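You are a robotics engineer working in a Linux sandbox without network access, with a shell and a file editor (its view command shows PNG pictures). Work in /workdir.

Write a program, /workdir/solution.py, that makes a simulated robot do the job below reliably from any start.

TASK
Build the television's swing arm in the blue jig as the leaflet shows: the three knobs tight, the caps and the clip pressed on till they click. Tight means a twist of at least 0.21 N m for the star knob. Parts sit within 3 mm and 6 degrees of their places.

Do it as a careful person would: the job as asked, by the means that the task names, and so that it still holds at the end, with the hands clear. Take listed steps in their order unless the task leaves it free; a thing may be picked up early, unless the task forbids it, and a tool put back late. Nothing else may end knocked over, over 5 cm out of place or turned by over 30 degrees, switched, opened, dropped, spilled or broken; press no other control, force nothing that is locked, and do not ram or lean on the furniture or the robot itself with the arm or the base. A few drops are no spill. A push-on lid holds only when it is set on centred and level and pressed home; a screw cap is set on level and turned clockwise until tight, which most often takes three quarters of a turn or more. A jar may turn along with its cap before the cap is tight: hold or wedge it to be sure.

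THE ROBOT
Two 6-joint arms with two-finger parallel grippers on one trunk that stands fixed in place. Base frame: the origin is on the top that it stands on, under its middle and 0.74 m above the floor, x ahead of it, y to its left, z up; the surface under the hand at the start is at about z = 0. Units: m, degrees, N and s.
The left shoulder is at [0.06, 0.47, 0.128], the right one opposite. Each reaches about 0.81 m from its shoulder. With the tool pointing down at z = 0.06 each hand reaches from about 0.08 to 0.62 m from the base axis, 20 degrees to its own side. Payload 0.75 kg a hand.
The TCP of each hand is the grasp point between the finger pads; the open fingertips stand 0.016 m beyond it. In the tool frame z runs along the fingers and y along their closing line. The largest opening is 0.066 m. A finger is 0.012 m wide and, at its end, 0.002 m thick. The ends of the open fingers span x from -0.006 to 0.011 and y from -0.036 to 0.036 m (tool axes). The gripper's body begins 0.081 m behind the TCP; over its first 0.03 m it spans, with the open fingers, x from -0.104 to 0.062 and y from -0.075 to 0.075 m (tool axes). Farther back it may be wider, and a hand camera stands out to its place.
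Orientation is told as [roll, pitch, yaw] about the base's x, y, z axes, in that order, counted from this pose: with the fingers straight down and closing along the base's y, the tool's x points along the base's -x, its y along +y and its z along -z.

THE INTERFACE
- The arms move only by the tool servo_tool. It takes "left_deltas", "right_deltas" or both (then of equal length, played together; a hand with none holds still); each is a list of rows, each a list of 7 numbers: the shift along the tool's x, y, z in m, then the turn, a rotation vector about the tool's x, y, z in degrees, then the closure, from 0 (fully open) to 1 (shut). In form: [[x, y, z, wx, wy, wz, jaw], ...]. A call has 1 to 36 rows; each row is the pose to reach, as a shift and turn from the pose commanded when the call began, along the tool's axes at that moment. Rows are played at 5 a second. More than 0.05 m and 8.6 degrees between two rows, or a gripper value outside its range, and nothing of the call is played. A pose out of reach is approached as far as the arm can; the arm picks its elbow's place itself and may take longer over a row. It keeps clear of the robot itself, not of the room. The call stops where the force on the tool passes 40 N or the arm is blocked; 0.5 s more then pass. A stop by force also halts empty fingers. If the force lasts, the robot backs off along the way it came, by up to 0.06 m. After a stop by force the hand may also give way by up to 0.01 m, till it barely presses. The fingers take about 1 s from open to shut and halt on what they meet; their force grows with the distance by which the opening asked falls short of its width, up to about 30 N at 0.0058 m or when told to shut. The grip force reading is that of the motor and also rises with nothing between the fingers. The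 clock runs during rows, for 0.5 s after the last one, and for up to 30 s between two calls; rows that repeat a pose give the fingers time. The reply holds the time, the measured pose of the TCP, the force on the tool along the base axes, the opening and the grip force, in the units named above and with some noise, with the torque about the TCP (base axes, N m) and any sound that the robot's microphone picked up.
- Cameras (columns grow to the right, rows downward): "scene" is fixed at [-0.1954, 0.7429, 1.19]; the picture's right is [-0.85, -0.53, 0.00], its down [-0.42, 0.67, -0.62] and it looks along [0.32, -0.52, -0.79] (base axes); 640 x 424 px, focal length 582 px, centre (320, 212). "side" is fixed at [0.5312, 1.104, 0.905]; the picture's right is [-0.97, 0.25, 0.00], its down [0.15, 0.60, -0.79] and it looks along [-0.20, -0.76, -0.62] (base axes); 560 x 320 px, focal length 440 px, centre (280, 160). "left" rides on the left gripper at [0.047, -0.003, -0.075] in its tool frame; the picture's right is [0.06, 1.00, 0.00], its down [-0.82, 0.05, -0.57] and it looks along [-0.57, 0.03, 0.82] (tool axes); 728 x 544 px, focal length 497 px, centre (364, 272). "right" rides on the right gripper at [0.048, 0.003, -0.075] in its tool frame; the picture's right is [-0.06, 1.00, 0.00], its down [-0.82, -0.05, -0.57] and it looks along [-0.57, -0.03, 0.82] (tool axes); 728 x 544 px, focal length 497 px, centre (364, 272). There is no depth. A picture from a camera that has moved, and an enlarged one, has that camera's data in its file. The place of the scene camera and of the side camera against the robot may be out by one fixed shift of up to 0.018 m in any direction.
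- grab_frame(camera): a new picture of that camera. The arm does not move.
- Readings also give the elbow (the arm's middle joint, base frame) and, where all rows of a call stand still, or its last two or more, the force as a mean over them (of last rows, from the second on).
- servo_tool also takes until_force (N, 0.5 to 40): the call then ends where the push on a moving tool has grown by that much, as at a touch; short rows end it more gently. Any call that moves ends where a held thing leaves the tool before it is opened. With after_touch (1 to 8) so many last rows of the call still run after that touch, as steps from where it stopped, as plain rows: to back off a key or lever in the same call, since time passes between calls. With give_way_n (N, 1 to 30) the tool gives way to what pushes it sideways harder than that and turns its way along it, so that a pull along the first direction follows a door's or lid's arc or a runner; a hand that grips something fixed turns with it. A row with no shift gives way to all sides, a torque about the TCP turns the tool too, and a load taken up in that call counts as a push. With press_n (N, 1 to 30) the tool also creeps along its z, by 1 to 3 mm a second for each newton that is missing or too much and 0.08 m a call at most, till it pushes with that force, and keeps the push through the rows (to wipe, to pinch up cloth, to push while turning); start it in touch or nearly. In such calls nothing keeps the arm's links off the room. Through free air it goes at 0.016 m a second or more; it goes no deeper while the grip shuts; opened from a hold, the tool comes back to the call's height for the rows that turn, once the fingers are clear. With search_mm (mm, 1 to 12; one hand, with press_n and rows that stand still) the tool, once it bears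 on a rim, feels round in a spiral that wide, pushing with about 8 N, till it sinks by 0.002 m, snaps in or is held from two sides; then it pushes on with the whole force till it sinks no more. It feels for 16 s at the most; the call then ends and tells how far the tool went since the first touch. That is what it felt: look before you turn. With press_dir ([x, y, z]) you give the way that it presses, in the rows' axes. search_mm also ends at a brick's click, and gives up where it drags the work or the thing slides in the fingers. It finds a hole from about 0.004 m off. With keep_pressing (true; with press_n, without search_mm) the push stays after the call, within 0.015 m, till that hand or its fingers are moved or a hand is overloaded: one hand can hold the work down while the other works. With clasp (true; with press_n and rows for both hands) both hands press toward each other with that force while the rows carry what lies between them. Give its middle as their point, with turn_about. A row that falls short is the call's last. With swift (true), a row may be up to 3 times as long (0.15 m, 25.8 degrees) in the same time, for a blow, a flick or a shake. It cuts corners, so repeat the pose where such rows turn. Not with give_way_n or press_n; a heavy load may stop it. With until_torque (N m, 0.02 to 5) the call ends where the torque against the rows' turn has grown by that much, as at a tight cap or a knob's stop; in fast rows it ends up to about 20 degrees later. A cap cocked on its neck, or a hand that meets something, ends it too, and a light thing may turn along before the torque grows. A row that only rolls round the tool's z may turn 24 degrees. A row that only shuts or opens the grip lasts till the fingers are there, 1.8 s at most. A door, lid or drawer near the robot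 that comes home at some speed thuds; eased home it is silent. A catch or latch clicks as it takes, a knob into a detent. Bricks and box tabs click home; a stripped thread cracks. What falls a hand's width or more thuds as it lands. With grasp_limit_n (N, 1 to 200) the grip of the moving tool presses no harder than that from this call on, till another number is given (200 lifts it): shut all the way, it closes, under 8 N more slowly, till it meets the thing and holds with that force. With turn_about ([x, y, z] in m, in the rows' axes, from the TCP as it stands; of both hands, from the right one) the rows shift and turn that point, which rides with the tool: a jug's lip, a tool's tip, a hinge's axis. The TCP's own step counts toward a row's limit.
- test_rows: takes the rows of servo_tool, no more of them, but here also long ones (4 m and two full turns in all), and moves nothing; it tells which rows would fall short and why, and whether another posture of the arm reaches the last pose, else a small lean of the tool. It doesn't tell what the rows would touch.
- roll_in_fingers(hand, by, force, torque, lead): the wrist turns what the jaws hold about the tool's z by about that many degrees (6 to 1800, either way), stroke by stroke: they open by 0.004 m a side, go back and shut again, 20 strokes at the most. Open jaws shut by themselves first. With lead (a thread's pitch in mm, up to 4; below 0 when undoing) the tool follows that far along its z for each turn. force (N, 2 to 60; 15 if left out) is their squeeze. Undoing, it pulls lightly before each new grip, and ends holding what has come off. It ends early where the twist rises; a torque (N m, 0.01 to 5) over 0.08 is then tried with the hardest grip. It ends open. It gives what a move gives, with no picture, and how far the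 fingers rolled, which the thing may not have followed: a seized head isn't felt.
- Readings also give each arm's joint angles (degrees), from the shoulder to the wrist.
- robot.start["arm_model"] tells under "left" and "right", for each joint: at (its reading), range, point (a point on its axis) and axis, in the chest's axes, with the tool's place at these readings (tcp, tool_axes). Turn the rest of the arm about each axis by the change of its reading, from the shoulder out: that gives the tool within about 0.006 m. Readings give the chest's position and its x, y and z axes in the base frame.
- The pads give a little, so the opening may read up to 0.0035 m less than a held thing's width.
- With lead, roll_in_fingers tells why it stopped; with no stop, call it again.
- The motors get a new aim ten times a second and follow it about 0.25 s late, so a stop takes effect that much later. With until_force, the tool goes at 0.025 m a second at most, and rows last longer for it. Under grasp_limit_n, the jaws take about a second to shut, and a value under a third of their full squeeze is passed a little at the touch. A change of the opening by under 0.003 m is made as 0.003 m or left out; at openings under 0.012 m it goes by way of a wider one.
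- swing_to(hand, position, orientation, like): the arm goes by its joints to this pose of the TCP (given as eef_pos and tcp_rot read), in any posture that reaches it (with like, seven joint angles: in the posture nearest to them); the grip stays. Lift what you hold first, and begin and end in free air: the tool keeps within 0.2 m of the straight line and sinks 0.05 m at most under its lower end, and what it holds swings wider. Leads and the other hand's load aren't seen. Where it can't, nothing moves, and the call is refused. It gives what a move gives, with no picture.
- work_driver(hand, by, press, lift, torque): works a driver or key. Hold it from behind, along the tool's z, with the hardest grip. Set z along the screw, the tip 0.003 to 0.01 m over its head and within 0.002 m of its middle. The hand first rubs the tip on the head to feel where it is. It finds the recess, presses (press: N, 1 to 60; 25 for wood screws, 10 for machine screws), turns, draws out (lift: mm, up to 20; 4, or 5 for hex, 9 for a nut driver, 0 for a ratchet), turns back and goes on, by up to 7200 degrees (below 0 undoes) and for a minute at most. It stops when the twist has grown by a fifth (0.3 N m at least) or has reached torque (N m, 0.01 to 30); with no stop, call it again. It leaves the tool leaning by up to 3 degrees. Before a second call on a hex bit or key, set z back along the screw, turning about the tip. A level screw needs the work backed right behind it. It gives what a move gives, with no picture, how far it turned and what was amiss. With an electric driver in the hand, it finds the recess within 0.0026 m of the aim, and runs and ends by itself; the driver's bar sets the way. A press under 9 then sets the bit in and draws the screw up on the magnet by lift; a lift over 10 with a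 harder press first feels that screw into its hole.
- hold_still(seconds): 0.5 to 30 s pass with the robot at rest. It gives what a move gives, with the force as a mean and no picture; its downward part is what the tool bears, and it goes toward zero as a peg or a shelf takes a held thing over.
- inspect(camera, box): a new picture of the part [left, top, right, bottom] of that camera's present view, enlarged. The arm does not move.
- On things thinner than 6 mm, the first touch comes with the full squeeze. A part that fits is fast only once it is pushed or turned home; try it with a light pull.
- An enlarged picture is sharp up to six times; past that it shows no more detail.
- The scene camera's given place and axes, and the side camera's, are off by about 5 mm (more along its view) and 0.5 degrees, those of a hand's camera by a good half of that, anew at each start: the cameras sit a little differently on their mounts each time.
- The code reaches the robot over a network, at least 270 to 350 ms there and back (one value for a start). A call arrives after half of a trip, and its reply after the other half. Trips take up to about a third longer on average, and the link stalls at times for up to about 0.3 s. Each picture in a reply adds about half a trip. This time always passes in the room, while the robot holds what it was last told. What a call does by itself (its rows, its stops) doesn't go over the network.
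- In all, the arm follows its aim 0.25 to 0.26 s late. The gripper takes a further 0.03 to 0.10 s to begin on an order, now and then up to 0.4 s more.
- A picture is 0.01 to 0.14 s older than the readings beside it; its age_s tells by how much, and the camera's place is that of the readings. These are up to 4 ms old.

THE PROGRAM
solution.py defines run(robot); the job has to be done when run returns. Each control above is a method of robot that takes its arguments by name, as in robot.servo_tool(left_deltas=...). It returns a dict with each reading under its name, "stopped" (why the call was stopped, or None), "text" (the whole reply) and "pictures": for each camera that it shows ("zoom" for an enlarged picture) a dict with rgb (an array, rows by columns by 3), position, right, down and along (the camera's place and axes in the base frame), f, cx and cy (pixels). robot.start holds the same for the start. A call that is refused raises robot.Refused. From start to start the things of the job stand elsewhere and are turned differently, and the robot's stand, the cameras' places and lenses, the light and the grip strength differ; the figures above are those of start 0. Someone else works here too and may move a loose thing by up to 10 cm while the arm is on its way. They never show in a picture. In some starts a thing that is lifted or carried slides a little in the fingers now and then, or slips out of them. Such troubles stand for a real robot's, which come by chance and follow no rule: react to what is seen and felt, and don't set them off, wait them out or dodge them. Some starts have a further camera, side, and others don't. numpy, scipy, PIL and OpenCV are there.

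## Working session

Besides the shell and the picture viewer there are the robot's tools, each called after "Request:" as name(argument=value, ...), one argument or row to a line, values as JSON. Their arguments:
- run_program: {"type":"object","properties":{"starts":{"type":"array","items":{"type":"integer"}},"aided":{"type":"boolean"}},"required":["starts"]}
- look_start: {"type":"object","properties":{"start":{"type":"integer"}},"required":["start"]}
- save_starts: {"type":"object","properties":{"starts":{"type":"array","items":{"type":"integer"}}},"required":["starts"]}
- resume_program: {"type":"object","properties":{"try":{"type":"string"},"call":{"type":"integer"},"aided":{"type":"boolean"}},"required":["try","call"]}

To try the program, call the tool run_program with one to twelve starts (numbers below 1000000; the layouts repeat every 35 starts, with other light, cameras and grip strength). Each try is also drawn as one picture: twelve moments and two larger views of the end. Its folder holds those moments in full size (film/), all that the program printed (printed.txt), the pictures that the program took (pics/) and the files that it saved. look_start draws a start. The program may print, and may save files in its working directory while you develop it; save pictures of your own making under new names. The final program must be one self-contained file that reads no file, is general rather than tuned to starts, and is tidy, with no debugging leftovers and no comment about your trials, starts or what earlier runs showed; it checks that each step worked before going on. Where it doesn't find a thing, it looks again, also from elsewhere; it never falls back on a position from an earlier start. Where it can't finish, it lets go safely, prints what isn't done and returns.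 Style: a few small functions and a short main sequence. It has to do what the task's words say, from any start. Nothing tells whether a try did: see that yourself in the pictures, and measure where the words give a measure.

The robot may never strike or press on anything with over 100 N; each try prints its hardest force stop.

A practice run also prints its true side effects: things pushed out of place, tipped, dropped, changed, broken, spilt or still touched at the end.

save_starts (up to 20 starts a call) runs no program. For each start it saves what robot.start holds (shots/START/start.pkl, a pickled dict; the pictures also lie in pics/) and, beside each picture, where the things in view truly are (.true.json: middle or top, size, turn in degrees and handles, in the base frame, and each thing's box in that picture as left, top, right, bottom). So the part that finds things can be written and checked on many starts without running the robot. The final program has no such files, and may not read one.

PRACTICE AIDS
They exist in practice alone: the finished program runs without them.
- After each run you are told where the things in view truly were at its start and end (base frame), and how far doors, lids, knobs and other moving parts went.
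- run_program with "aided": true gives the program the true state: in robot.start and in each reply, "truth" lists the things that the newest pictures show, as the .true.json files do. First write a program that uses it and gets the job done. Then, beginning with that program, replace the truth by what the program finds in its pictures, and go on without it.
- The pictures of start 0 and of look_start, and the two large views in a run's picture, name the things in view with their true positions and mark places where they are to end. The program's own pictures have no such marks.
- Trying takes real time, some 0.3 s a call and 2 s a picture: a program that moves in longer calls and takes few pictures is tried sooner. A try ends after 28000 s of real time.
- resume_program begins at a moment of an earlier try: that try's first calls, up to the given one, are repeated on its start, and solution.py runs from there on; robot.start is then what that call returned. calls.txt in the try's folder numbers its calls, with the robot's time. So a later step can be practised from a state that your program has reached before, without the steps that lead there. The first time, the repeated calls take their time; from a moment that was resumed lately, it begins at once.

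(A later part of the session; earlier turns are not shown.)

Request:
run_program(
  starts=[71,75,78,79,83,88,89,90,92,93,97,99],
  aided=true,
)

```text
start 71: the program ran to its end; ended at 1944 s after 841 calls; force stops 1, the hardest at 40 N; side effects: none; picture: runs/041_start71/film.png
truly, at the start (base frame, m): nylon washer middle [0.18, -0.244, 0.02], turned 115.0 degrees; flanged bush middle [0.499, -0.111, 0.012], turned 97.0 degrees; long arm middle [0.37, 0.351, 0.035], turned -116.0 degrees; steel washer middle [0.238, -0.217, 0.02], turned 115.0 degrees; nylon washer middle [0.207, -0.302, 0.02], turned 115.0 degrees; flanged bush middle [0.592, -0.275, 0.012], turned -159.0 degrees; short arm middle [0.341, 0.544, 0.035], turned 0.0 degrees; steel washer middle [0.265, -0.275, 0.02], turned 115.0 degrees; nylon washer middle [0.234, -0.36, 0.02], turned 115.0 degrees; flanged bush middle [0.413, -0.254, 0.012], turned 30.0 degrees; swivel head middle [0.061, 0.32, 0.02], turned -83.0 degrees; steel washer middle [0.292, -0.334, 0.02], turned 115.0 degrees; television plate middle [0.599, 0.355, 0.013], turned -103.0 degrees; star knob middle [0.441, 0.013, 0.009], turned 144.0 degrees; star knob middle [0.411, -0.158, 0.009], turned -22.0 degrees; star knob middle [0.455, -0.417, 0.009], turned 84.0 degrees
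truly, at the end (base frame, m): nylon washer middle [0.338, 0.154, 0.036], turned 94.0 degrees; flanged bush middle [0.353, -0.08, 0.108], turned 110.0 degrees; long arm middle [0.322, 0.086, 0.076], turned -104.0 degrees; steel washer middle [0.353, -0.08, 0.124], turned 73.0 degrees; nylon washer middle [0.354, -0.081, 0.095], turned 128.0 degrees; flanged bush middle [0.305, 0.018, 0.079], turned -104.0 degrees; short arm middle [0.329, -0.031, 0.106], turned -64.0 degrees; steel washer middle [0.338, 0.154, 0.065], turned 117.0 degrees; nylon washer middle [0.304, 0.018, 0.065], turned 175.0 degrees; swivel head middle [0.337, -0.093, 0.119], turned -140.0 degrees; steel washer middle [0.304, 0.019, 0.094], turned -179.0 degrees; television plate middle [0.315, -0.111, 0.13], turned -140.0 degrees; star knob middle [0.353, -0.08, 0.134], turned -9.0 degrees; star knob middle [0.304, 0.019, 0.105], turned -7.0 degrees; star knob middle [0.338, 0.155, 0.075], turned 101.0 degrees; cable clip middle [0.322, 0.086, 0.063], turned -105.0 degrees

start 75: the program ran to its end; ended at 1994 s after 811 calls; force stops 1, the hardest at 40 N; side effects: none; picture: runs/041_start75/film.png
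truly, at the start (base frame, m): nylon washer middle [0.26, -0.385, 0.02], turned 83.0 degrees; flanged bush middle [0.075, -0.333, 0.012], turned 27.0 degrees; long arm middle [0.365, 0.189, 0.035], turned -2.0 degrees; steel washer middle [0.324, -0.394, 0.02], turned 83.0 degrees; nylon washer middle [0.252, -0.449, 0.02], turned 83.0 degrees; flanged bush middle [0.178, -0.299, 0.012], turned 164.0 degrees; short arm middle [0.057, 0.26, 0.035], turned 70.0 degrees; steel washer middle [0.316, -0.457, 0.02], turned 83.0 degrees; nylon washer middle [0.244, -0.512, 0.02], turned 83.0 degrees; flanged bush middle [0.154, -0.111, 0.012], turned 174.0 degrees; swivel head middle [0.267, 0.294, 0.02], turned 140.0 degrees; steel washer middle [0.307, -0.521, 0.02], turned 83.0 degrees; television plate middle [0.25, 0.394, 0.011], turned -77.0 degrees; star knob middle [0.414, -0.205, 0.009], turned -149.0 degrees; star knob middle [0.406, -0.052, 0.009], turned 80.0 degrees; star knob middle [0.414, -0.412, 0.009], turned 165.0 degrees
truly, at the end (base frame, m): nylon washer middle [0.288, 0.055, 0.036], turned 180.0 degrees; flanged bush middle [0.303, -0.18, 0.108], turned -3.0 degrees; long arm middle [0.272, -0.013, 0.076], turned -104.0 degrees; steel washer middle [0.288, 0.055, 0.065], turned 152.0 degrees; nylon washer middle [0.254, -0.082, 0.065], turned 180.0 degrees; flanged bush middle [0.254, -0.081, 0.079], turned 166.0 degrees; short arm middle [0.279, -0.131, 0.106], turned -64.0 degrees; steel washer middle [0.255, -0.082, 0.094], turned 172.0 degrees; nylon washer middle [0.303, -0.181, 0.095], turned 108.0 degrees; flanged bush middle [0.288, 0.055, 0.049], turned 176.0 degrees; swivel head middle [0.287, -0.193, 0.119], turned -138.0 degrees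; steel washer middle [0.303, -0.179, 0.124], turned 123.0 degrees; television plate middle [0.266, -0.211, 0.13], turned -138.0 degrees; star knob middle [0.254, -0.081, 0.105], turned -180.0 degrees; star knob middle [0.303, -0.18, 0.134], turned 7.0 degrees; star knob middle [0.288, 0.055, 0.075], turned -122.0 degrees

start 78: the program ran to its end; ended at 2260 s after 922 calls; force stops 0; side effects: none; picture: runs/041_start78/film.png
truly, at the start (base frame, m): nylon washer middle [0.268, -0.211, 0.02], turned 95.0 degrees; flanged bush middle [0.092, -0.349, 0.012], turned -174.0 degrees; long arm middle [0.31, 0.459, 0.035], turned -178.0 degrees; steel washer middle [0.332, -0.205, 0.02], turned 95.0 degrees; nylon washer middle [0.274, -0.274, 0.02], turned 95.0 degrees; flanged bush middle [0.373, -0.429, 0.012], turned -110.0 degrees; short arm middle [0.199, 0.343, 0.035], turned -4.0 degrees; steel washer middle [0.338, -0.269, 0.02], turned 95.0 degrees; nylon washer middle [0.28, -0.338, 0.02], turned 95.0 degrees; flanged bush middle [0.442, -0.136, 0.012], turned 96.0 degrees; swivel head middle [0.334, 0.556, 0.02], turned 85.0 degrees; steel washer middle [0.344, -0.332, 0.02], turned 95.0 degrees; television plate middle [0.585, 0.481, 0.015], turned -178.0 degrees; star knob middle [0.642, -0.297, 0.009], turned 23.0 degrees; star knob middle [0.468, -0.224, 0.009], turned -116.0 degrees; star knob middle [0.514, -0.111, 0.009], turned 147.0 degrees
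truly, at the end (base frame, m): nylon washer middle [0.338, 0.205, 0.036], turned 89.0 degrees; flanged bush middle [0.353, -0.029, 0.108], turned -93.0 degrees; long arm middle [0.321, 0.137, 0.076], turned -104.0 degrees; steel washer middle [0.304, 0.07, 0.094], turned 165.0 degrees; nylon washer middle [0.304, 0.069, 0.065], turned 85.0 degrees; flanged bush middle [0.303, 0.07, 0.079], turned -76.0 degrees; short arm middle [0.328, 0.021, 0.106], turned -63.0 degrees; steel washer middle [0.337, 0.206, 0.065], turned 143.0 degrees; nylon washer middle [0.353, -0.028, 0.095], turned 126.0 degrees; flanged bush middle [0.338, 0.205, 0.049], turned -151.0 degrees; swivel head middle [0.338, -0.042, 0.119], turned -138.0 degrees; steel washer middle [0.353, -0.028, 0.124], turned 111.0 degrees; television plate middle [0.316, -0.061, 0.13], turned -138.0 degrees; star knob middle [0.353, -0.028, 0.134], turned -16.0 degrees; star knob middle [0.338, 0.205, 0.075], turned -154.0 degrees; star knob middle [0.304, 0.07, 0.105], turned -142.0 degrees

start 79: the program ran to its end; ended at 2302 s after 955 calls; force stops 0; side effects: none; picture: runs/041_start79/film.png
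truly, at the start (base frame, m): nylon washer middle [0.317, -0.244, 0.02], turned 87.0 degrees; flanged bush middle [0.487, 0.082, 0.012], turned 158.0 degrees; long arm middle [0.128, 0.06, 0.035], turned 85.0 degrees; steel washer middle [0.381, -0.248, 0.02], turned 87.0 degrees; nylon washer middle [0.314, -0.308, 0.02], turned 87.0 degrees; flanged bush middle [0.157, -0.093, 0.012], turned -55.0 degrees; short arm middle [0.294, 0.434, 0.035], turned -1.0 degrees; steel washer middle [0.378, -0.312, 0.02], turned 87.0 degrees; nylon washer middle [0.31, -0.372, 0.02], turned 87.0 degrees; flanged bush middle [0.248, -0.393, 0.012], turned 32.0 degrees; swivel head middle [0.139, 0.29, 0.02], turned -87.0 degrees; steel washer middle [0.374, -0.376, 0.02], turned 87.0 degrees; television plate middle [0.524, 0.542, 0.011], turned 74.0 degrees; star knob middle [0.437, -0.006, 0.009], turned -104.0 degrees; star knob middle [0.623, -0.261, 0.009], turned -109.0 degrees; star knob middle [0.495, -0.138, 0.009], turned -59.0 degrees
truly, at the end (base frame, m): nylon washer middle [0.304, 0.07, 0.065], turned 97.0 degrees; flanged bush middle [0.304, 0.07, 0.079], turned 154.0 degrees; long arm middle [0.322, 0.138, 0.076], turned -105.0 degrees; nylon washer middle [0.353, -0.029, 0.095], turned 90.0 degrees; flanged bush middle [0.339, 0.205, 0.049], turned -6.0 degrees; short arm middle [0.328, 0.021, 0.106], turned -63.0 degrees; steel washer middle [0.304, 0.07, 0.094], turned -15.0 degrees; nylon washer middle [0.338, 0.205, 0.036], turned 135.0 degrees; flanged bush middle [0.353, -0.029, 0.108], turned 90.0 degrees; swivel head middle [0.337, -0.042, 0.119], turned -140.0 degrees; steel washer middle [0.338, 0.206, 0.065], turned 116.0 degrees; television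 plate middle [0.315, -0.06, 0.13], turned -140.0 degrees; star knob middle [0.338, 0.205, 0.075], turned -162.0 degrees; star knob middle [0.353, -0.028, 0.134], turned -124.0 degrees; star knob middle [0.304, 0.07, 0.105], turned -62.0 degrees; lock cap middle [0.305, -0.044, 0.136], turned 120.0 degrees

start 83: the program ran to its end; ended at 2369 s after 953 calls; force stops 2, the hardest at 40 N; side effects: none; picture: runs/041_start83/film.png
truly, at the start (base frame, m): nylon washer middle [0.242, -0.2, 0.02], turned 94.0 degrees; flanged bush middle [0.396, -0.198, 0.012], turned 150.0 degrees; long arm middle [0.204, 0.392, 0.035], turned -93.0 degrees; steel washer middle [0.306, -0.196, 0.02], turned 94.0 degrees; nylon washer middle [0.246, -0.264, 0.02], turned 94.0 degrees; flanged bush middle [0.474, -0.217, 0.012], turned 158.0 degrees; short arm middle [0.215, 0.185, 0.035], turned -114.0 degrees; steel washer middle [0.31, -0.259, 0.02], turned 94.0 degrees; nylon washer middle [0.25, -0.327, 0.02], turned 94.0 degrees; flanged bush middle [0.428, -0.342, 0.012], turned -78.0 degrees; swivel head middle [0.349, 0.441, 0.02], turned -3.0 degrees; steel washer middle [0.314, -0.323, 0.02], turned 94.0 degrees; television plate middle [0.358, 0.319, 0.011], turned -90.0 degrees; star knob middle [0.156, -0.236, 0.009], turned 83.0 degrees; star knob middle [0.533, -0.122, 0.009], turned 48.0 degrees; star knob middle [0.584, -0.223, 0.009], turned -105.0 degrees
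truly, at the end (base frame, m): nylon washer middle [0.338, 0.205, 0.036], turned 105.0 degrees; long arm middle [0.322, 0.138, 0.076], turned -104.0 degrees; steel washer middle [0.352, -0.028, 0.124], turned 80.0 degrees; nylon washer middle [0.353, -0.029, 0.095], turned 80.0 degrees; short arm middle [0.329, 0.021, 0.106], turned -64.0 degrees; steel washer middle [0.337, 0.205, 0.065], turned 137.0 degrees; nylon washer middle [0.305, 0.07, 0.065], turned 128.0 degrees; flanged bush middle [0.338, 0.206, 0.05], turned -64.0 degrees; swivel head middle [0.337, -0.042, 0.119], turned -139.0 degrees; steel washer middle [0.305, 0.071, 0.094], turned -23.0 degrees; television plate middle [0.315, -0.061, 0.13], turned -139.0 degrees; star knob middle [0.338, 0.205, 0.075], turned -8.0 degrees; star knob middle [0.353, -0.029, 0.134], turned -64.0 degrees; star knob middle [0.305, 0.071, 0.105], turned -178.0 degrees; lock cap middle [0.33, -0.073, 0.136], turned 116.0 degrees; lock cap middle [0.305, -0.045, 0.136], turned -64.0 degrees

start 88: the program ran to its end; ended at 2157 s after 925 calls; force stops 4, the hardest at 47 N; side effects: none; picture: runs/041_start88/film.png
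truly, at the start (base frame, m): nylon washer middle [0.277, -0.098, 0.02], turned 89.0 degrees; flanged bush middle [0.465, 0.051, 0.012], turned 67.0 degrees; long arm middle [0.212, 0.387, 0.035], turned 90.0 degrees; steel washer middle [0.341, -0.1, 0.02], turned 89.0 degrees; nylon washer middle [0.275, -0.162, 0.02], turned 89.0 degrees; flanged bush middle [0.083, 0.011, 0.012], turned -150.0 degrees; short arm middle [0.268, 0.478, 0.035], turned 90.0 degrees; steel washer middle [0.339, -0.164, 0.02], turned 89.0 degrees; nylon washer middle [0.274, -0.226, 0.02], turned 89.0 degrees; flanged bush middle [0.389, -0.334, 0.012], turned 74.0 degrees; swivel head middle [0.212, 0.629, 0.02], turned -38.0 degrees; steel washer middle [0.338, -0.228, 0.02], turned 89.0 degrees; television plate middle [0.485, 0.352, 0.013], turned 8.0 degrees; star knob middle [0.479, 0.114, 0.009], turned 69.0 degrees; star knob middle [0.493, -0.044, 0.009], turned -108.0 degrees; star knob middle [0.449, -0.127, 0.009], turned 6.0 degrees
truly, at the end (base frame, m): nylon washer middle [0.337, 0.305, 0.036], turned 76.0 degrees; flanged bush middle [0.338, 0.305, 0.05], turned 66.0 degrees; long arm middle [0.321, 0.236, 0.076], turned -105.0 degrees; steel washer middle [0.352, 0.07, 0.124], turned 83.0 degrees; nylon washer middle [0.303, 0.169, 0.065], turned 119.0 degrees; flanged bush middle [0.352, 0.07, 0.108], turned 54.0 degrees; short arm middle [0.328, 0.119, 0.106], turned -63.0 degrees; steel washer middle [0.337, 0.305, 0.065], turned 146.0 degrees; nylon washer middle [0.353, 0.07, 0.095], turned 62.0 degrees; flanged bush middle [0.303, 0.168, 0.079], turned 149.0 degrees; swivel head middle [0.336, 0.056, 0.119], turned -138.0 degrees; steel washer middle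 [0.303, 0.168, 0.094], turned 140.0 degrees; television plate middle [0.316, 0.037, 0.13], turned -138.0 degrees; star knob middle [0.338, 0.305, 0.075], turned 45.0 degrees; star knob middle [0.352, 0.07, 0.134], turned 178.0 degrees; star knob middle [0.304, 0.169, 0.105], turned -33.0 degrees

start 89: the program ran to its end; ended at 2223 s after 909 calls; force stops 0; side effects: none; picture: runs/041_start89/film.png
truly, at the start (base frame, m): nylon washer middle [0.265, -0.23, 0.02], turned 82.0 degrees; flanged bush middle [0.114, -0.081, 0.012], turned 136.0 degrees; long arm middle [0.521, 0.345, 0.035], turned -1.0 degrees; steel washer middle [0.328, -0.238, 0.02], turned 82.0 degrees; nylon washer middle [0.257, -0.293, 0.02], turned 82.0 degrees; flanged bush middle [0.54, -0.281, 0.012], turned 32.0 degrees; short arm middle [0.21, 0.348, 0.035], turned 115.0 degrees; steel washer middle [0.32, -0.302, 0.02], turned 82.0 degrees; nylon washer middle [0.248, -0.357, 0.02], turned 82.0 degrees; flanged bush middle [0.423, -0.227, 0.012], turned -79.0 degrees; swivel head middle [0.277, 0.505, 0.02], turned -73.0 degrees; steel washer middle [0.312, -0.365, 0.02], turned 82.0 degrees; television plate middle [0.491, 0.202, 0.015], turned -150.0 degrees; star knob middle [0.158, -0.326, 0.009], turned 57.0 degrees; star knob middle [0.475, -0.143, 0.009], turned 5.0 degrees; star knob middle [0.448, -0.077, 0.009], turned 93.0 degrees
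truly, at the end (base frame, m): nylon washer middle [0.304, 0.069, 0.065], turned 78.0 degrees; flanged bush middle [0.339, 0.205, 0.05], turned 174.0 degrees; long arm middle [0.321, 0.137, 0.076], turned -105.0 degrees; steel washer middle [0.304, 0.069, 0.094], turned 122.0 degrees; flanged bush middle [0.304, 0.069, 0.079], turned 70.0 degrees; short arm middle [0.328, 0.019, 0.106], turned -64.0 degrees; steel washer middle [0.337, 0.205, 0.065], turned 117.0 degrees; swivel head middle [0.336, -0.044, 0.119], turned -138.0 degrees; steel washer middle [0.352, -0.03, 0.124], turned 95.0 degrees; television plate middle [0.315, -0.064, 0.13], turned -138.0 degrees; star knob middle [0.352, -0.03, 0.134], turned -1.0 degrees; star knob middle [0.338, 0.205, 0.075], turned 170.0 degrees; star knob middle [0.303, 0.07, 0.105], turned 126.0 degrees; lock cap middle [0.33, -0.075, 0.136], turned -147.0 degrees; lock cap middle [0.304, -0.047, 0.136], turned -170.0 degrees; cable clip middle [0.321, 0.137, 0.063], turned 75.0 degrees

start 90: the program ran to its end; ended at 2327 s after 971 calls; force stops 1, the hardest at 40 N; side effects: none; picture: runs/041_start90/film.png
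truly, at the start (base frame, m): nylon washer middle [0.263, -0.298, 0.02], turned 91.0 degrees; flanged bush middle [0.498, -0.015, 0.012], turned -136.0 degrees; long arm middle [0.117, 0.111, 0.035], turned -90.0 degrees; steel washer middle [0.327, -0.297, 0.02], turned 91.0 degrees; nylon washer middle [0.264, -0.362, 0.02], turned 91.0 degrees; flanged bush middle [0.482, -0.264, 0.012], turned 103.0 degrees; short arm middle [0.275, 0.291, 0.035], turned -130.0 degrees; steel washer middle [0.328, -0.361, 0.02], turned 91.0 degrees; nylon washer middle [0.265, -0.426, 0.02], turned 91.0 degrees; flanged bush middle [0.127, -0.259, 0.012], turned -88.0 degrees; swivel head middle [0.45, 0.488, 0.02], turned -43.0 degrees; steel washer middle [0.329, -0.425, 0.02], turned 91.0 degrees; television plate middle [0.445, 0.277, 0.017], turned 155.0 degrees; star knob middle [0.491, -0.154, 0.009], turned -141.0 degrees; star knob middle [0.632, -0.323, 0.009], turned 65.0 degrees; star knob middle [0.472, -0.073, 0.009], turned -26.0 degrees
truly, at the end (base frame, m): nylon washer middle [0.305, 0.019, 0.065], turned 115.0 degrees; flanged bush middle [0.339, 0.155, 0.05], turned -60.0 degrees; long arm middle [0.322, 0.087, 0.076], turned -104.0 degrees; steel washer middle [0.304, 0.018, 0.094], turned 154.0 degrees; nylon washer middle [0.351, -0.08, 0.095], turned 127.0 degrees; flanged bush middle [0.351, -0.08, 0.108], turned 5.0 degrees; short arm middle [0.328, -0.03, 0.106], turned -65.0 degrees; steel washer middle [0.352, -0.079, 0.124], turned 129.0 degrees; nylon washer middle [0.338, 0.154, 0.036], turned 141.0 degrees; flanged bush middle [0.305, 0.019, 0.079], turned -69.0 degrees; swivel head middle [0.335, -0.093, 0.119], turned -139.0 degrees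; steel washer middle [0.337, 0.155, 0.065], turned 165.0 degrees; television plate middle [0.447, 0.275, 0.017], turned 151.0 degrees; star knob middle [0.305, 0.019, 0.105], turned 115.0 degrees; star knob middle [0.352, -0.08, 0.134], turned 42.0 degrees; star knob middle [0.338, 0.155, 0.075], turned 153.0 degrees

start 92: the program ran to its end; ended at 1890 s after 795 calls; force stops 1, the hardest at 40 N; side effects: none; picture: runs/041_start92/film.png
truly, at the start (base frame, m): nylon washer middle [0.266, -0.337, 0.02], turned 87.0 degrees; flanged bush middle [0.424, -0.11, 0.012], turned -8.0 degrees; long arm middle [0.097, -0.018, 0.035], turned 105.0 degrees; steel washer middle [0.33, -0.34, 0.02], turned 87.0 degrees; nylon washer middle [0.263, -0.401, 0.02], turned 87.0 degrees; flanged bush middle [0.547, -0.374, 0.012], turned 14.0 degrees; short arm middle [0.211, 0.247, 0.035], turned 13.0 degrees; steel washer middle [0.327, -0.404, 0.02], turned 87.0 degrees; nylon washer middle [0.26, -0.465, 0.02], turned 87.0 degrees; flanged bush middle [0.32, -0.543, 0.012], turned -171.0 degrees; swivel head middle [0.061, 0.309, 0.02], turned 37.0 degrees; steel washer middle [0.324, -0.468, 0.02], turned 87.0 degrees; television plate middle [0.335, 0.235, 0.011], turned 133.0 degrees; star knob middle [0.419, -0.436, 0.009], turned 58.0 degrees; star knob middle [0.396, -0.266, 0.009], turned 82.0 degrees; star knob middle [0.049, -0.277, 0.009], turned 7.0 degrees
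truly, at the end (base frame, m): nylon washer middle [0.288, 0.055, 0.036], turned 171.0 degrees; flanged bush middle [0.304, -0.18, 0.108], turned -5.0 degrees; long arm middle [0.271, -0.013, 0.076], turned -103.0 degrees; steel washer middle [0.255, -0.081, 0.094], turned 167.0 degrees; nylon washer middle [0.303, -0.181, 0.095], turned 163.0 degrees; flanged bush middle [0.255, -0.082, 0.079], turned 85.0 degrees; short arm middle [0.28, -0.131, 0.106], turned -64.0 degrees; steel washer middle [0.288, 0.054, 0.065], turned 143.0 degrees; nylon washer middle [0.255, -0.081, 0.065], turned 154.0 degrees; flanged bush middle [0.288, 0.055, 0.05], turned -83.0 degrees; swivel head middle [0.288, -0.192, 0.119], turned -141.0 degrees; steel washer middle [0.304, -0.18, 0.124], turned 122.0 degrees; television plate middle [0.266, -0.21, 0.13], turned -140.0 degrees; star knob middle [0.255, -0.081, 0.105], turned 55.0 degrees; star knob middle [0.288, 0.055, 0.075], turned 91.0 degrees; star knob middle [0.304, -0.181, 0.134], turned -84.0 degrees

start 93: the program ran to its end; ended at 1834 s after 769 calls; force stops 0; side effects: none; picture: runs/041_start93/film.png
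truly, at the start (base frame, m): nylon washer middle [0.204, -0.4, 0.02], turned 91.0 degrees; flanged bush middle [0.491, -0.284, 0.012], turned 88.0 degrees; long arm middle [0.306, 0.178, 0.035], turned -64.0 degrees; steel washer middle [0.268, -0.399, 0.02], turned 91.0 degrees; nylon washer middle [0.205, -0.464, 0.02], turned 91.0 degrees; flanged bush middle [0.192, -0.239, 0.012], turned -97.0 degrees; short arm middle [0.144, 0.278, 0.035], turned 155.0 degrees; steel washer middle [0.269, -0.463, 0.02], turned 91.0 degrees; nylon washer middle [0.207, -0.528, 0.02], turned 91.0 degrees; flanged bush middle [0.524, -0.4, 0.012], turned -58.0 degrees; swivel head middle [0.134, 0.072, 0.02], turned -34.0 degrees; steel washer middle [0.271, -0.527, 0.02], turned 91.0 degrees; television plate middle [0.302, 0.356, 0.015], turned 83.0 degrees; star knob middle [0.468, -0.566, 0.009], turned -14.0 degrees; star knob middle [0.394, -0.562, 0.009], turned 177.0 degrees; star knob middle [0.358, -0.439, 0.009], turned -178.0 degrees
truly, at the end (base frame, m): nylon washer middle [0.338, 0.005, 0.036], turned -18.0 degrees; long arm middle [0.321, -0.063, 0.076], turned -105.0 degrees; steel washer middle [0.353, -0.228, 0.124], turned 121.0 degrees; nylon washer middle [0.352, -0.228, 0.095], turned 128.0 degrees; short arm middle [0.328, -0.179, 0.106], turned -63.0 degrees; steel washer middle [0.338, 0.005, 0.065], turned 144.0 degrees; nylon washer middle [0.303, -0.131, 0.065], turned -168.0 degrees; flanged bush middle [0.304, -0.13, 0.079], turned 37.0 degrees; swivel head middle [0.337, -0.242, 0.119], turned -141.0 degrees; steel washer middle [0.304, -0.131, 0.094], turned -151.0 degrees; television plate middle [0.315, -0.259, 0.13], turned -141.0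 degrees; star knob middle [0.353, -0.228, 0.134], turned -13.0 degrees; star knob middle [0.303, -0.131, 0.105], turned -175.0 degrees; star knob middle [0.338, 0.005, 0.075], turned -163.0 degrees; lock cap middle [0.305, -0.243, 0.136], turned 120.0 degrees; lock cap middle [0.329, -0.272, 0.136], turned -145.0 degrees

start 97: the program ran to its end; ended at 2089 s after 900 calls; force stops 0; side effects: none; picture: runs/041_start97/film.png
truly, at the start (base frame, m): nylon washer middle [0.321, -0.342, 0.02], turned 94.0 degrees; flanged bush middle [0.205, -0.024, 0.012], turned 102.0 degrees; long arm middle [0.111, 0.263, 0.035], turned 91.0 degrees; steel washer middle [0.385, -0.337, 0.02], turned 94.0 degrees; nylon washer middle [0.326, -0.405, 0.02], turned 94.0 degrees; flanged bush middle [0.232, -0.281, 0.012], turned 8.0 degrees; short arm middle [0.337, 0.227, 0.035], turned -178.0 degrees; steel washer middle [0.389, -0.401, 0.02], turned 94.0 degrees; nylon washer middle [0.33, -0.469, 0.02], turned 94.0 degrees; flanged bush middle [0.478, -0.072, 0.012], turned 137.0 degrees; swivel head middle [0.234, 0.307, 0.02], turned -135.0 degrees; steel washer middle [0.394, -0.465, 0.02], turned 94.0 degrees; television plate middle [0.404, 0.406, 0.015], turned -147.0 degrees; star knob middle [0.479, -0.253, 0.009], turned 150.0 degrees; star knob middle [0.384, -0.263, 0.009], turned -159.0 degrees; star knob middle [0.114, -0.317, 0.009], turned 146.0 degrees
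truly, at the end (base frame, m): nylon washer middle [0.303, -0.03, 0.065], turned 137.0 degrees; flanged bush middle [0.338, 0.105, 0.05], turned 142.0 degrees; long arm middle [0.321, 0.038, 0.076], turned -104.0 degrees; steel washer middle [0.352, -0.128, 0.124], turned 93.0 degrees; nylon washer middle [0.338, 0.105, 0.036], turned 164.0 degrees; flanged bush middle [0.303, -0.03, 0.079], turned 6.0 degrees; short arm middle [0.328, -0.079, 0.106], turned -63.0 degrees; steel washer middle [0.304, -0.03, 0.094], turned -174.0 degrees; nylon washer middle [0.352, -0.128, 0.095], turned 153.0 degrees; flanged bush middle [0.352, -0.128, 0.108], turned 139.0 degrees; swivel head middle [0.337, -0.142, 0.119], turned -138.0 degrees; steel washer middle [0.337, 0.105, 0.065], turned 163.0 degrees; television plate middle [0.315, -0.161, 0.13], turned -138.0 degrees; star knob middle [0.338, 0.105, 0.075], turned 156.0 degrees; star knob middle [0.304, -0.03, 0.105], turned -169.0 degrees; star knob middle [0.353, -0.128, 0.134], turned 105.0 degrees

start 99: the program ran to its end; ended at 2197 s after 916 calls; force stops 0; side effects: none; picture: runs/041_start99/film.png
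truly, at the start (base frame, m): nylon washer middle [0.34, -0.244, 0.02], turned 88.0 degrees; flanged bush middle [0.489, 0.124, 0.012], turned 59.0 degrees; long arm middle [0.36, 0.346, 0.035], turned 123.0 degrees; steel washer middle [0.404, -0.246, 0.02], turned 88.0 degrees; nylon washer middle [0.337, -0.308, 0.02], turned 88.0 degrees; flanged bush middle [0.146, 0.05, 0.012], turned -125.0 degrees; short arm middle [0.077, 0.226, 0.035], turned -33.0 degrees; steel washer middle [0.401, -0.31, 0.02], turned 88.0 degrees; nylon washer middle [0.335, -0.372, 0.02], turned 88.0 degrees; flanged bush middle [0.471, -0.071, 0.012], turned -59.0 degrees; swivel head middle [0.239, 0.351, 0.02], turned -93.0 degrees; steel washer middle [0.399, -0.374, 0.02], turned 88.0 degrees; television plate middle [0.383, 0.48, 0.015], turned 132.0 degrees; star knob middle [0.239, -0.327, 0.009], turned 26.0 degrees; star knob middle [0.397, -0.178, 0.009], turned -5.0 degrees; star knob middle [0.459, -0.002, 0.009], turned 39.0 degrees
truly, at the end (base frame, m): nylon washer middle [0.352, -0.029, 0.095], turned 96.0 degrees; flanged bush middle [0.338, 0.205, 0.049], turned 37.0 degrees; long arm middle [0.321, 0.137, 0.076], turned -105.0 degrees; steel washer middle [0.353, -0.029, 0.124], turned 108.0 degrees; nylon washer middle [0.303, 0.07, 0.065], turned 101.0 degrees; short arm middle [0.328, 0.02, 0.106], turned -64.0 degrees; steel washer middle [0.337, 0.205, 0.065], turned 146.0 degrees; nylon washer middle [0.338, 0.205, 0.036], turned 135.0 degrees; flanged bush middle [0.352, -0.029, 0.108], turned -53.0 degrees; swivel head middle [0.337, -0.043, 0.119], turned -139.0 degrees; steel washer middle [0.303, 0.07, 0.094], turned -177.0 degrees; television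 plate middle [0.315, -0.062, 0.13], turned -139.0 degrees; star knob middle [0.338, 0.205, 0.075], turned 29.0 degrees; star knob middle [0.303, 0.069, 0.105], turned -16.0 degrees; star knob middle [0.353, -0.029, 0.134], turned -61.0 degrees; lock cap middle [0.305, -0.046, 0.136], turned -19.0 degrees
```

```bash
cd /workdir; for d in runs/041_*; do echo "== $d snaps $(grep -o 'heard: [a-z, ]*' $d/replies.txt | sort | uniq -c | tr '\n' ';')"; grep -E 'TROUBLE|Traceback|Error|askew|STOPPED.*force|slipped' $d/log.txt | cut -c1-130; done
```

```text
== runs/041_start71 snaps       3 heard: snap ;
[479 1089s] TROUBLE the bush has got lost
[692 1578s] STOPPED stopped in row 10 (right hand): the force on the tool passed its limit at 40 N (the readings are from after th
[839 1936s] askew -0.0255
== runs/041_start75 snaps       3 heard: snap ;
[66 153s] STOPPED stopped in row 4 (right hand): the force on the tool passed its limit at 40 N (the readings are from after the s
[763 1878s] TROUBLE the clip has got lost
[810 1989s] askew 1.9259
== runs/041_start78 snaps       3 heard: snap;
[131 313s] slipped [-150.4 -195.6   57.3    0.2    0.4  -30.7]
[131 313s] TROUBLE the bush has got lost
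[920 2250s] askew 2.0013
== runs/041_start79 snaps       3 heard: snap;
[217 509s] TROUBLE the knob has got lost
[411 980s] slipped [ 2.   1.4 10.2 -1.4  1.7  0.3]
[596 1423s] TROUBLE the bush is held up above its post
[953 2292s] askew 0.2609
== runs/041_start83 snaps       3 heard: snap ;
[416 1019s] STOPPED stopped in row 25 (right hand): the force on the tool passed its limit at 40 N (the readings are from after th
[592 1441s] STOPPED stopped in row 5 (right hand): the force on the tool passed its limit at 40 N (the readings are from after the
[593 1444s] TROUBLE the swivel head is held up above its post
[598 1460s] TROUBLE the right hand does not reach
[951 2360s] askew 0.6533
== runs/041_start88 snaps       3 heard: snap ;
[268 619s] TROUBLE the bush has got lost
[521 1196s] TROUBLE the bush has got lost
[535 1238s] STOPPED stopped in row 5 (left hand): the force on the tool passed its limit at 40 N (the readings are from after the 
[537 1242s] STOPPED stopped in row 6 (left hand): the force on the tool passed its limit at 40 N (the readings are from after the 
[537 1242s] TROUBLE the left hand does not get at the bush
[541 1259s] STOPPED stopped in row 5 (left hand): the force on the tool passed its limit at 47 N (the readings are from after the 
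[541 1259s] TROUBLE the left hand does not get at the bush
[545 1278s] STOPPED stopped in row 6 (left hand): the force on the tool passed its limit at 42 N (the readings are from after the 
[545 1278s] TROUBLE the left hand does not get at the bush
[596 1368s] TROUBLE no bush is in sight
[923 2150s] askew 1.6354
== runs/041_start89 snaps       3 heard: snap;
[365 869s] TROUBLE the steel washer sits askew in the fingers
[907 2214s] askew 2.0482
== runs/041_start90 snaps       1 heard: thud ;
[327 758s] slipped [-12.6   2.7  47.5   0.5   0.3   0.9]
[335 772s] TROUBLE the bush has got lost
[392 935s] STOPPED stopped in row 10 (left hand): the force on the tool passed its limit at 40 N (the readings are from after the 
[553 1334s] TROUBLE the bush has got lost
[619 1495s] TROUBLE the bush has got lost
[729 1774s] slipped [ 41.7 -62.5  99.9   0.9  -0.3  -8. ]
[729 1774s] TROUBLE the bush has got lost
[784 1904s] slipped [-223.8  102.6   65.8   -0.9   -0.7  -39.2]
[784 1904s] TROUBLE the swivel head has got lost
[920 2228s] TROUBLE no hand can bring the plate to its place
[920 2228s] TROUBLE no hand can bring the plate to its place
[920 2228s] TROUBLE no hand can bring the plate to its place
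[920 2228s] TROUBLE no hand can bring the plate to its place
[971 2327s] TROUBLE no plate is in sight
[971 2327s] TROUBLE no hand can bring the plate to its place
[971 2327s] TROUBLE no hand can bring the plate to its place
[971 2327s] TROUBLE no hand can bring the plate to its place
[971 2327s] TROUBLE no hand can bring the plate to its place
[971 2327s] Traceback (most recent call last):
== runs/041_start92 snaps       3 heard: snap ;
[224 552s] STOPPED stopped in row 7 (right hand): the force on the tool passed its limit at 40 N (the readings are from after the 
[250 598s] TROUBLE the right hand does not reach
[794 1885s] askew -0.1213
== runs/041_start93 snaps       2 heard: snap;      1 heard: snap ;
[768 1829s] askew -0.792
== runs/041_start97 snaps       3 heard: snap;
[899 2083s] askew 2.1224
== runs/041_start99 snaps       3 heard: snap;
[725 1720s] TROUBLE the plate has got lost
[914 2188s] askew 1.5699
```

```bash
cd /workdir && cat src/60_cell.py
```

```text
# ---------------------------------------------------------------- moving among the things

@functools.lru_cache(16)
def gripper_points(opening):
    """Points on the hand, in the tool's frame, and the room that each of them needs."""
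    fingers = [(x, side * (opening / 2 / MM + y), 15.5 - up) for side in (1, -1) for up in (*range(0, 60, 5), 66, 74, 82)
               for x in np.linspace(-2 - .37 * up, 9 + (.2 if up < 42 else .3) * up, 3 - up % 2) for y in (0, 1.6 + .45 * up)]
    body = [np.mgrid[-36:30:4j, -75:75:7j, -120:-81:3j], np.mgrid[35:62:2j, -24:24:3j, -110:-72:3j],
            np.mgrid[-108:-50:4j, -35:35:4j, -135:-92:3j], np.mgrid[-40:40:3j, -40:40:3j, -220:-150:3j]]
    points = np.concatenate([fingers] + [box.reshape(3, -1).T for box in body]) * MM
    return points, np.interp(TIP[2, 3] - points[:, 2], (0, .008, .02, .07, .25), (0, .0005, .0035, .0045, .015))


class Cell:
    """The two hands and all that is known of the things about them."""

    def __init__(self, robot):
        self.hands = [Hand(robot, side) for side in ("left", "right")]
        self.things = self.furniture = robot_parts(self.hands)
        self.built, self.mishaps, self.surveys = [], [], 0

    def get_bearings(self):
        """Finds the cameras' places, the arms' flaws, the jig and all the things."""
        views = []
        while not self.built:
            try:
                views += self.survey()
                for hand in self.hands:
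                    find_eye(hand, [view for view in views if view.hand is hand])
                jig = find_jig(self.hands, [view.hand.placed(view) for view in views])
                self.furniture = find_furniture(self.hands, views, jig)
                self.built = [self.furniture.pop(0)]
            except Trouble:
                if self.surveys > 3:
                    raise
        self.take_stock(views)
        SURVEYED(self, views)  #D

    def survey(self):
        """Pictures of the whole bench, each time from other angles."""
        views, self.surveys = [], self.surveys + 1
        self.park(*self.hands)
        for hand in self.hands:
            hand.opening = OPEN
            views += survey(hand, (-35, 0, 20, -20, 35)[self.surveys % 5])
            hand.swing(hand.home)
        self.built and KEEP(self, views)  #D
        return views

    def views_of(self, spot):
        """Pictures of a spot on the bench from up to three sides."""
        hand = min(self.hands, key=lambda hand: norm(spot - hand.shoulder))
        points, needs = gripper_points(OPEN)
        goals = [shift(*spot[:2], .21) @ turn(z=yaw) @ shift(-back) @ DOWN for yaw in range(0, 360, 15) for back in (.13, .24)]
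        goals = [goal for goal in goals if hand.leeway(goal) > 2 and norm(goal[:2, 3] - hand.shoulder[:2]) > .2
                 and self.room(carry(goal, points), needs) > .02 and abs(hand.joints_for(goal)[5]) < 130]
        goals.sort(key=lambda goal: hand.joints_for(goal)[5])
        views, hand.opening = [], OPEN
        for third in filter(len, np.array_split(goals, 3)):
            self.travel(hand, min(third, key=lambda goal: round(norm(goal[:3, 3] - spot), 2)))
            views.append(hand.look())
        KEEP(self, views)  #D
        return views

    def take_stock(self, views):
        self.things = find_things(views, self.furniture + self.built)

    def find_again(self, thing):
        """Looks for a lost thing where it was last, and then all over; tells whether it has turned up.
        A washer may have gone with its board."""
        self.things = self.others(thing)
        count, views = len(self.loose(thing.name)), self.views_of(thing.middle)
        found = find_all(views, thing.name, self.things, 1, CLEAR - .07)
        if found and not any(board.touches(thing) for board in self.loose("board")):
            self.things += found
        else:
            self.take_stock(views + self.survey())
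        return len(self.loose(thing.name)) > count

    @property
    def leniency(self):
        """How much of the room that a hand needs it may do without: more, the less has worked so far."""
        return .0025 * min(1 + len(self.mishaps), 6)

    def heard(self, *words):
        return sum(hand.sounds.count(word) for hand in self.hands for word in words)

    def loose(self, name):
        return [thing for thing in self.others(*self.built) if thing.name == name]

    def others(self, *things):
        return [thing for thing in self.things if thing not in things]

    def room(self, points, needs, *ignored):
        """How far the points stay from the things, beyond what they need."""
        things, needs = self.others(*ignored), np.broadcast_to(needs, len(points))
        near = cdist([thing.middle for thing in things], points) < needs + [[thing.shape.radius + .03] for thing in things]
        return min([(things[k].distance(points[near[k]]) - needs[near[k]]).min() for k in np.flatnonzero(near.any(1))] + [.03])

    def clearance(self, hand, pose):
        """The room that the hand and its load have at this pose."""
        points, needs = gripper_points(round(hand.width, 3))
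        if hand.part:
            load = carry(hand.held, hand.part.shape.edges[::5, :3])
            points, needs = np.r_[points, load], np.r_[needs, 0 * load[:, 0]]
        return min(self.room(carry(pose, points), needs, hand.part), carry(pose, points)[:, 2].min())

    def route(self, hand, goal, height):
        """The joint angles of a way up to the height, across and down to the goal, with the room that it leaves."""
        up, down = (hand.ascent(pose, height) for pose in (hand.pose, goal))
        across = np.linspace(up[-1], down[-1], 25)
        room = min(self.clearance(hand, hand.pose_at(joints)) for joints in across)
        return [*up, *across[1:], *down[::-1], hand.joints_for(goal)], room

    def travel(self, hand, goal):
        """Takes the hand to the pose over whatever lies between, with the other hand out of the way."""
        if goal is not hand.home:
            self.park(*(other for other in self.hands if other is not hand))
        for height in np.arange(.085, HIGH + .001, .025):
            route, room = self.route(hand, goal, height)
            if room > .018:
                break
        if room < 0 and goal is not hand.home and hand.away:
            self.park(hand)
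            self.travel(hand, goal)
        elif not hand.follow(route, .8):
            raise Trouble(f"the {hand.side} arm is held up")

    def park(self, *hands):
        for hand in hands:
            if hand.away:
                self.travel(hand, hand.home)

    def look(self, hand, *wanted):
        """A picture in which all but the wanted things count as screens."""
        return screened(hand.look(), self.others(*wanted))


# ---------------------------------------------------------------- choosing grips

GRIPS = {  # where the pads go (mm), their turns about z, the width there, and the most lean when it is built in
    "nylon washer": ((0, 0, 4.2), (0,), 32, 11), "steel washer": ((0, 0, 4.2), (0,), 30, 11),
    "bush": ((0, 0, 13), (0,), 17.5, 31), "knob": ((0, 0, 9.5), (0,), 30, 1),
    "long arm": ((76, 0, 9), (0, 180), 23.5, 31), "short arm": ((60, 0, 9), (0, 180), 23.5, 31),
    "swivel head": ((0, 0, 9), (0, 180), 33.8, 31), "plate": ((-1, 0, 3), (180,), 56, 81),
    "cap": ((0, 0, 8), (0,), 14.5, 31), "clip": ((0, 0, -3), (0, 180), 30.8, 31),
}
HOVER, TO_TAKE, TO_LEAVE, PINCH = .04, .016, .008, .042
Hold = collections.namedtuple("Hold", "worth pose")
Step = collections.namedtuple("Step", "worth thing hand grip start end final")


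@functools.lru_cache(None)
def grips(name):
    """The poses of the tool in the part's frame."""
    spot, yaws, *_ = GRIPS[name]
    pad = at(z=PAD[2, 3] / MM) if name == "knob" else PAD
    tools = [at(*spot, yaw) @ turn(y=lean) @ DOWN @ inv(pad) for yaw in yaws for lean in range(-180, 180, 5)]
    points, needs = gripper_points(OPEN)
    return np.array([tool for tool in tools if (SHAPES[name].distance(carry(tool, points)) > needs * .6).all()])


def opening_for(name, spare):
    opening = GRIPS[name][2] * MM + spare
    return opening if opening < OPEN - .004 else OPEN


def lean_of(tools):
    return np.degrees(np.arccos(np.clip(-tools[..., 2, 2], -1, 1)))


def worth_of(cell, hand, tool, opening, thing, rise=HOVER):
    """How well the hand stands at this pose, from zero down, or None if it cannot come and go there."""
    ways = [tool, shift(z=rise) @ tool, tool @ shift(z=-min(rise, HOVER))]
    points, needs = gripper_points(opening)
    if hand.leeway(tool) < 0 or (carry(tool, points)[:, 2] - needs).min() < -.004:
        return None
    leeway = min(map(hand.leeway, ways))
    room = cell.room(np.concatenate([carry(way, points) for way in ways]), np.tile(needs, 3), thing)
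    worth = min(leeway / 12, 1) + min(room / .004, 1) - 2 - (lean_of(tool) / 40) ** 2 - .2 * (hand.joints_for(tool)[5] / 150) ** 2
    mishaps = sum(norm(tool[:3, 3] - pose[:3, 3]) < .07 and norm(tool[:3, :3] - pose[:3, :3]) < .3 for pose in cell.mishaps)
    return worth - .6 * mishaps if leeway > 0 and room > -cell.leniency else None


def best_tool(cell, hand, thing, tools, opening):
    """The best Hold among the tool poses, each of which comes with a worth of its own; None if none will do."""
    worths = [(worth_of(cell, hand, tool, opening, thing), own, tool) for tool, own in tools]
    return max((Hold(worth + own, tool) for worth, own, tool in worths if worth is not None), key=first, default=None)


def holds(cell, thing, pose, period, most_lean=66, rise=HOVER, spare=TO_TAKE):
    """The best Hold for each hand and grip that can take the thing at this pose and raise it."""
    found = {}
    for yaw in range(0, 360, period or 20):
        turned = pose @ turn(z=yaw)
        tools = turned @ grips(thing.name)
        for k, hand in itertools.product(np.flatnonzero((lean_of(tools) < most_lean) & (abs(tools[:, 2, 1]) < .4)), cell.hands):
            worth = worth_of(cell, hand, tools[k], opening_for(thing.name, spare), thing, rise)
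            if worth is not None and worth - 3 * abs(tools[k, 2, 1]) > found.get((hand, k), (-np.inf,))[0]:
                found[hand, k] = Hold(worth - 3 * abs(tools[k, 2, 1]), turned)
    return found


def rest_poses(cell, thing):
    """Poses in which the thing could be laid down for a new grip: between the arms, and where it is."""
    spots = sorted(np.mgrid[.11:.5:.02, -.24:.25:.03, 0:1].reshape(3, -1).T,
                   key=lambda spot: max(norm(spot - hand.shoulder) for hand in cell.hands))
    poses, used = [], []
    for spot in [thing.middle * (1, 1, 0), *spots]:
        if len(used) < 4 and all(norm(spot - other) > .05 for other in used) and cell.room(spot[None], .012, thing) > .025:
            ways = [shift(*spot) @ turn(z=yaw) @ lying(thing.name, tilt) for tilt in KINDS[thing.name].tilts[:1 + (thing.shape.radius < .03)]
                    for yaw in range(0, 360 if sum(tilt) % 180 else KINDS[thing.name].period or 1, 30)]
            ways = [pose for pose in ways if cell.room(carry(pose, thing.shape.edges[::4, :3]), 0, thing) > .012]
            poses, used = poses + ways, used + [spot] * bool(ways)
    return poses


def next_step(cell, things, goal, rise):
    """The first step of the best way to get one of the things to the goal, if need be by laying it down between."""
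    name, period = things[0].name, KINDS[things[0].name].period
    starts = [(thing, holds(cell, thing, thing.pose, period)) for thing in things]
    ahead = final = holds(cell, things[0], goal, {"knob": 0, "cap": 180}.get(name, period), GRIPS[name][3], rise, TO_LEAVE)
    if name == "plate":  # It can be tipped up in the fingers.
        ahead = final = {(hand, k + 2): Hold(hold.worth - 1, hold.pose) for (hand, k), hold in final.items()} | final

    def best(starts):
        steps = [Step(hold.worth + ahead[way].worth, thing, way[0], grips(name)[way[1]], hold.pose, ahead[way].pose,
                      ahead[way] is final.get(way)) for thing, start in starts for way, hold in start.items() if way in ahead]
        return max(steps, key=first, default=None)

    step = best(starts)
    if step is None or step.worth < -1.3:
        start = max(starts, key=lambda start: max([hold.worth for hold in start[1].values()], default=-np.inf))
        rests = [holds(cell, start[0], pose, period) for pose in rest_poses(cell, start[0])]
        ahead = dict(final)
        for rest in rests * 3:
            onward = max([hold.worth + ahead[way].worth for way, hold in rest.items() if way in ahead], default=-99) - 1
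            ahead.update({way: Hold(hold.worth + onward, hold.pose) for way, hold in rest.items()
                          if hold.worth + onward > ahead.get(way, (-50,))[0]})
        step = max(filter(None, [step, best([start])]), key=first, default=None)
    if step is None:
        raise Trouble(f"no hand can bring the {name} to its place")
    LOG('step', name, step.hand.side, round(step.worth, 2), 'final' * step.final, step.start[:3, 3], lean_of(step.start @ step.grip), step.end[:3, 3], lean_of(step.end @ step.grip), step.hand.joints_for(step.end @ step.grip))  #D
    return step
```

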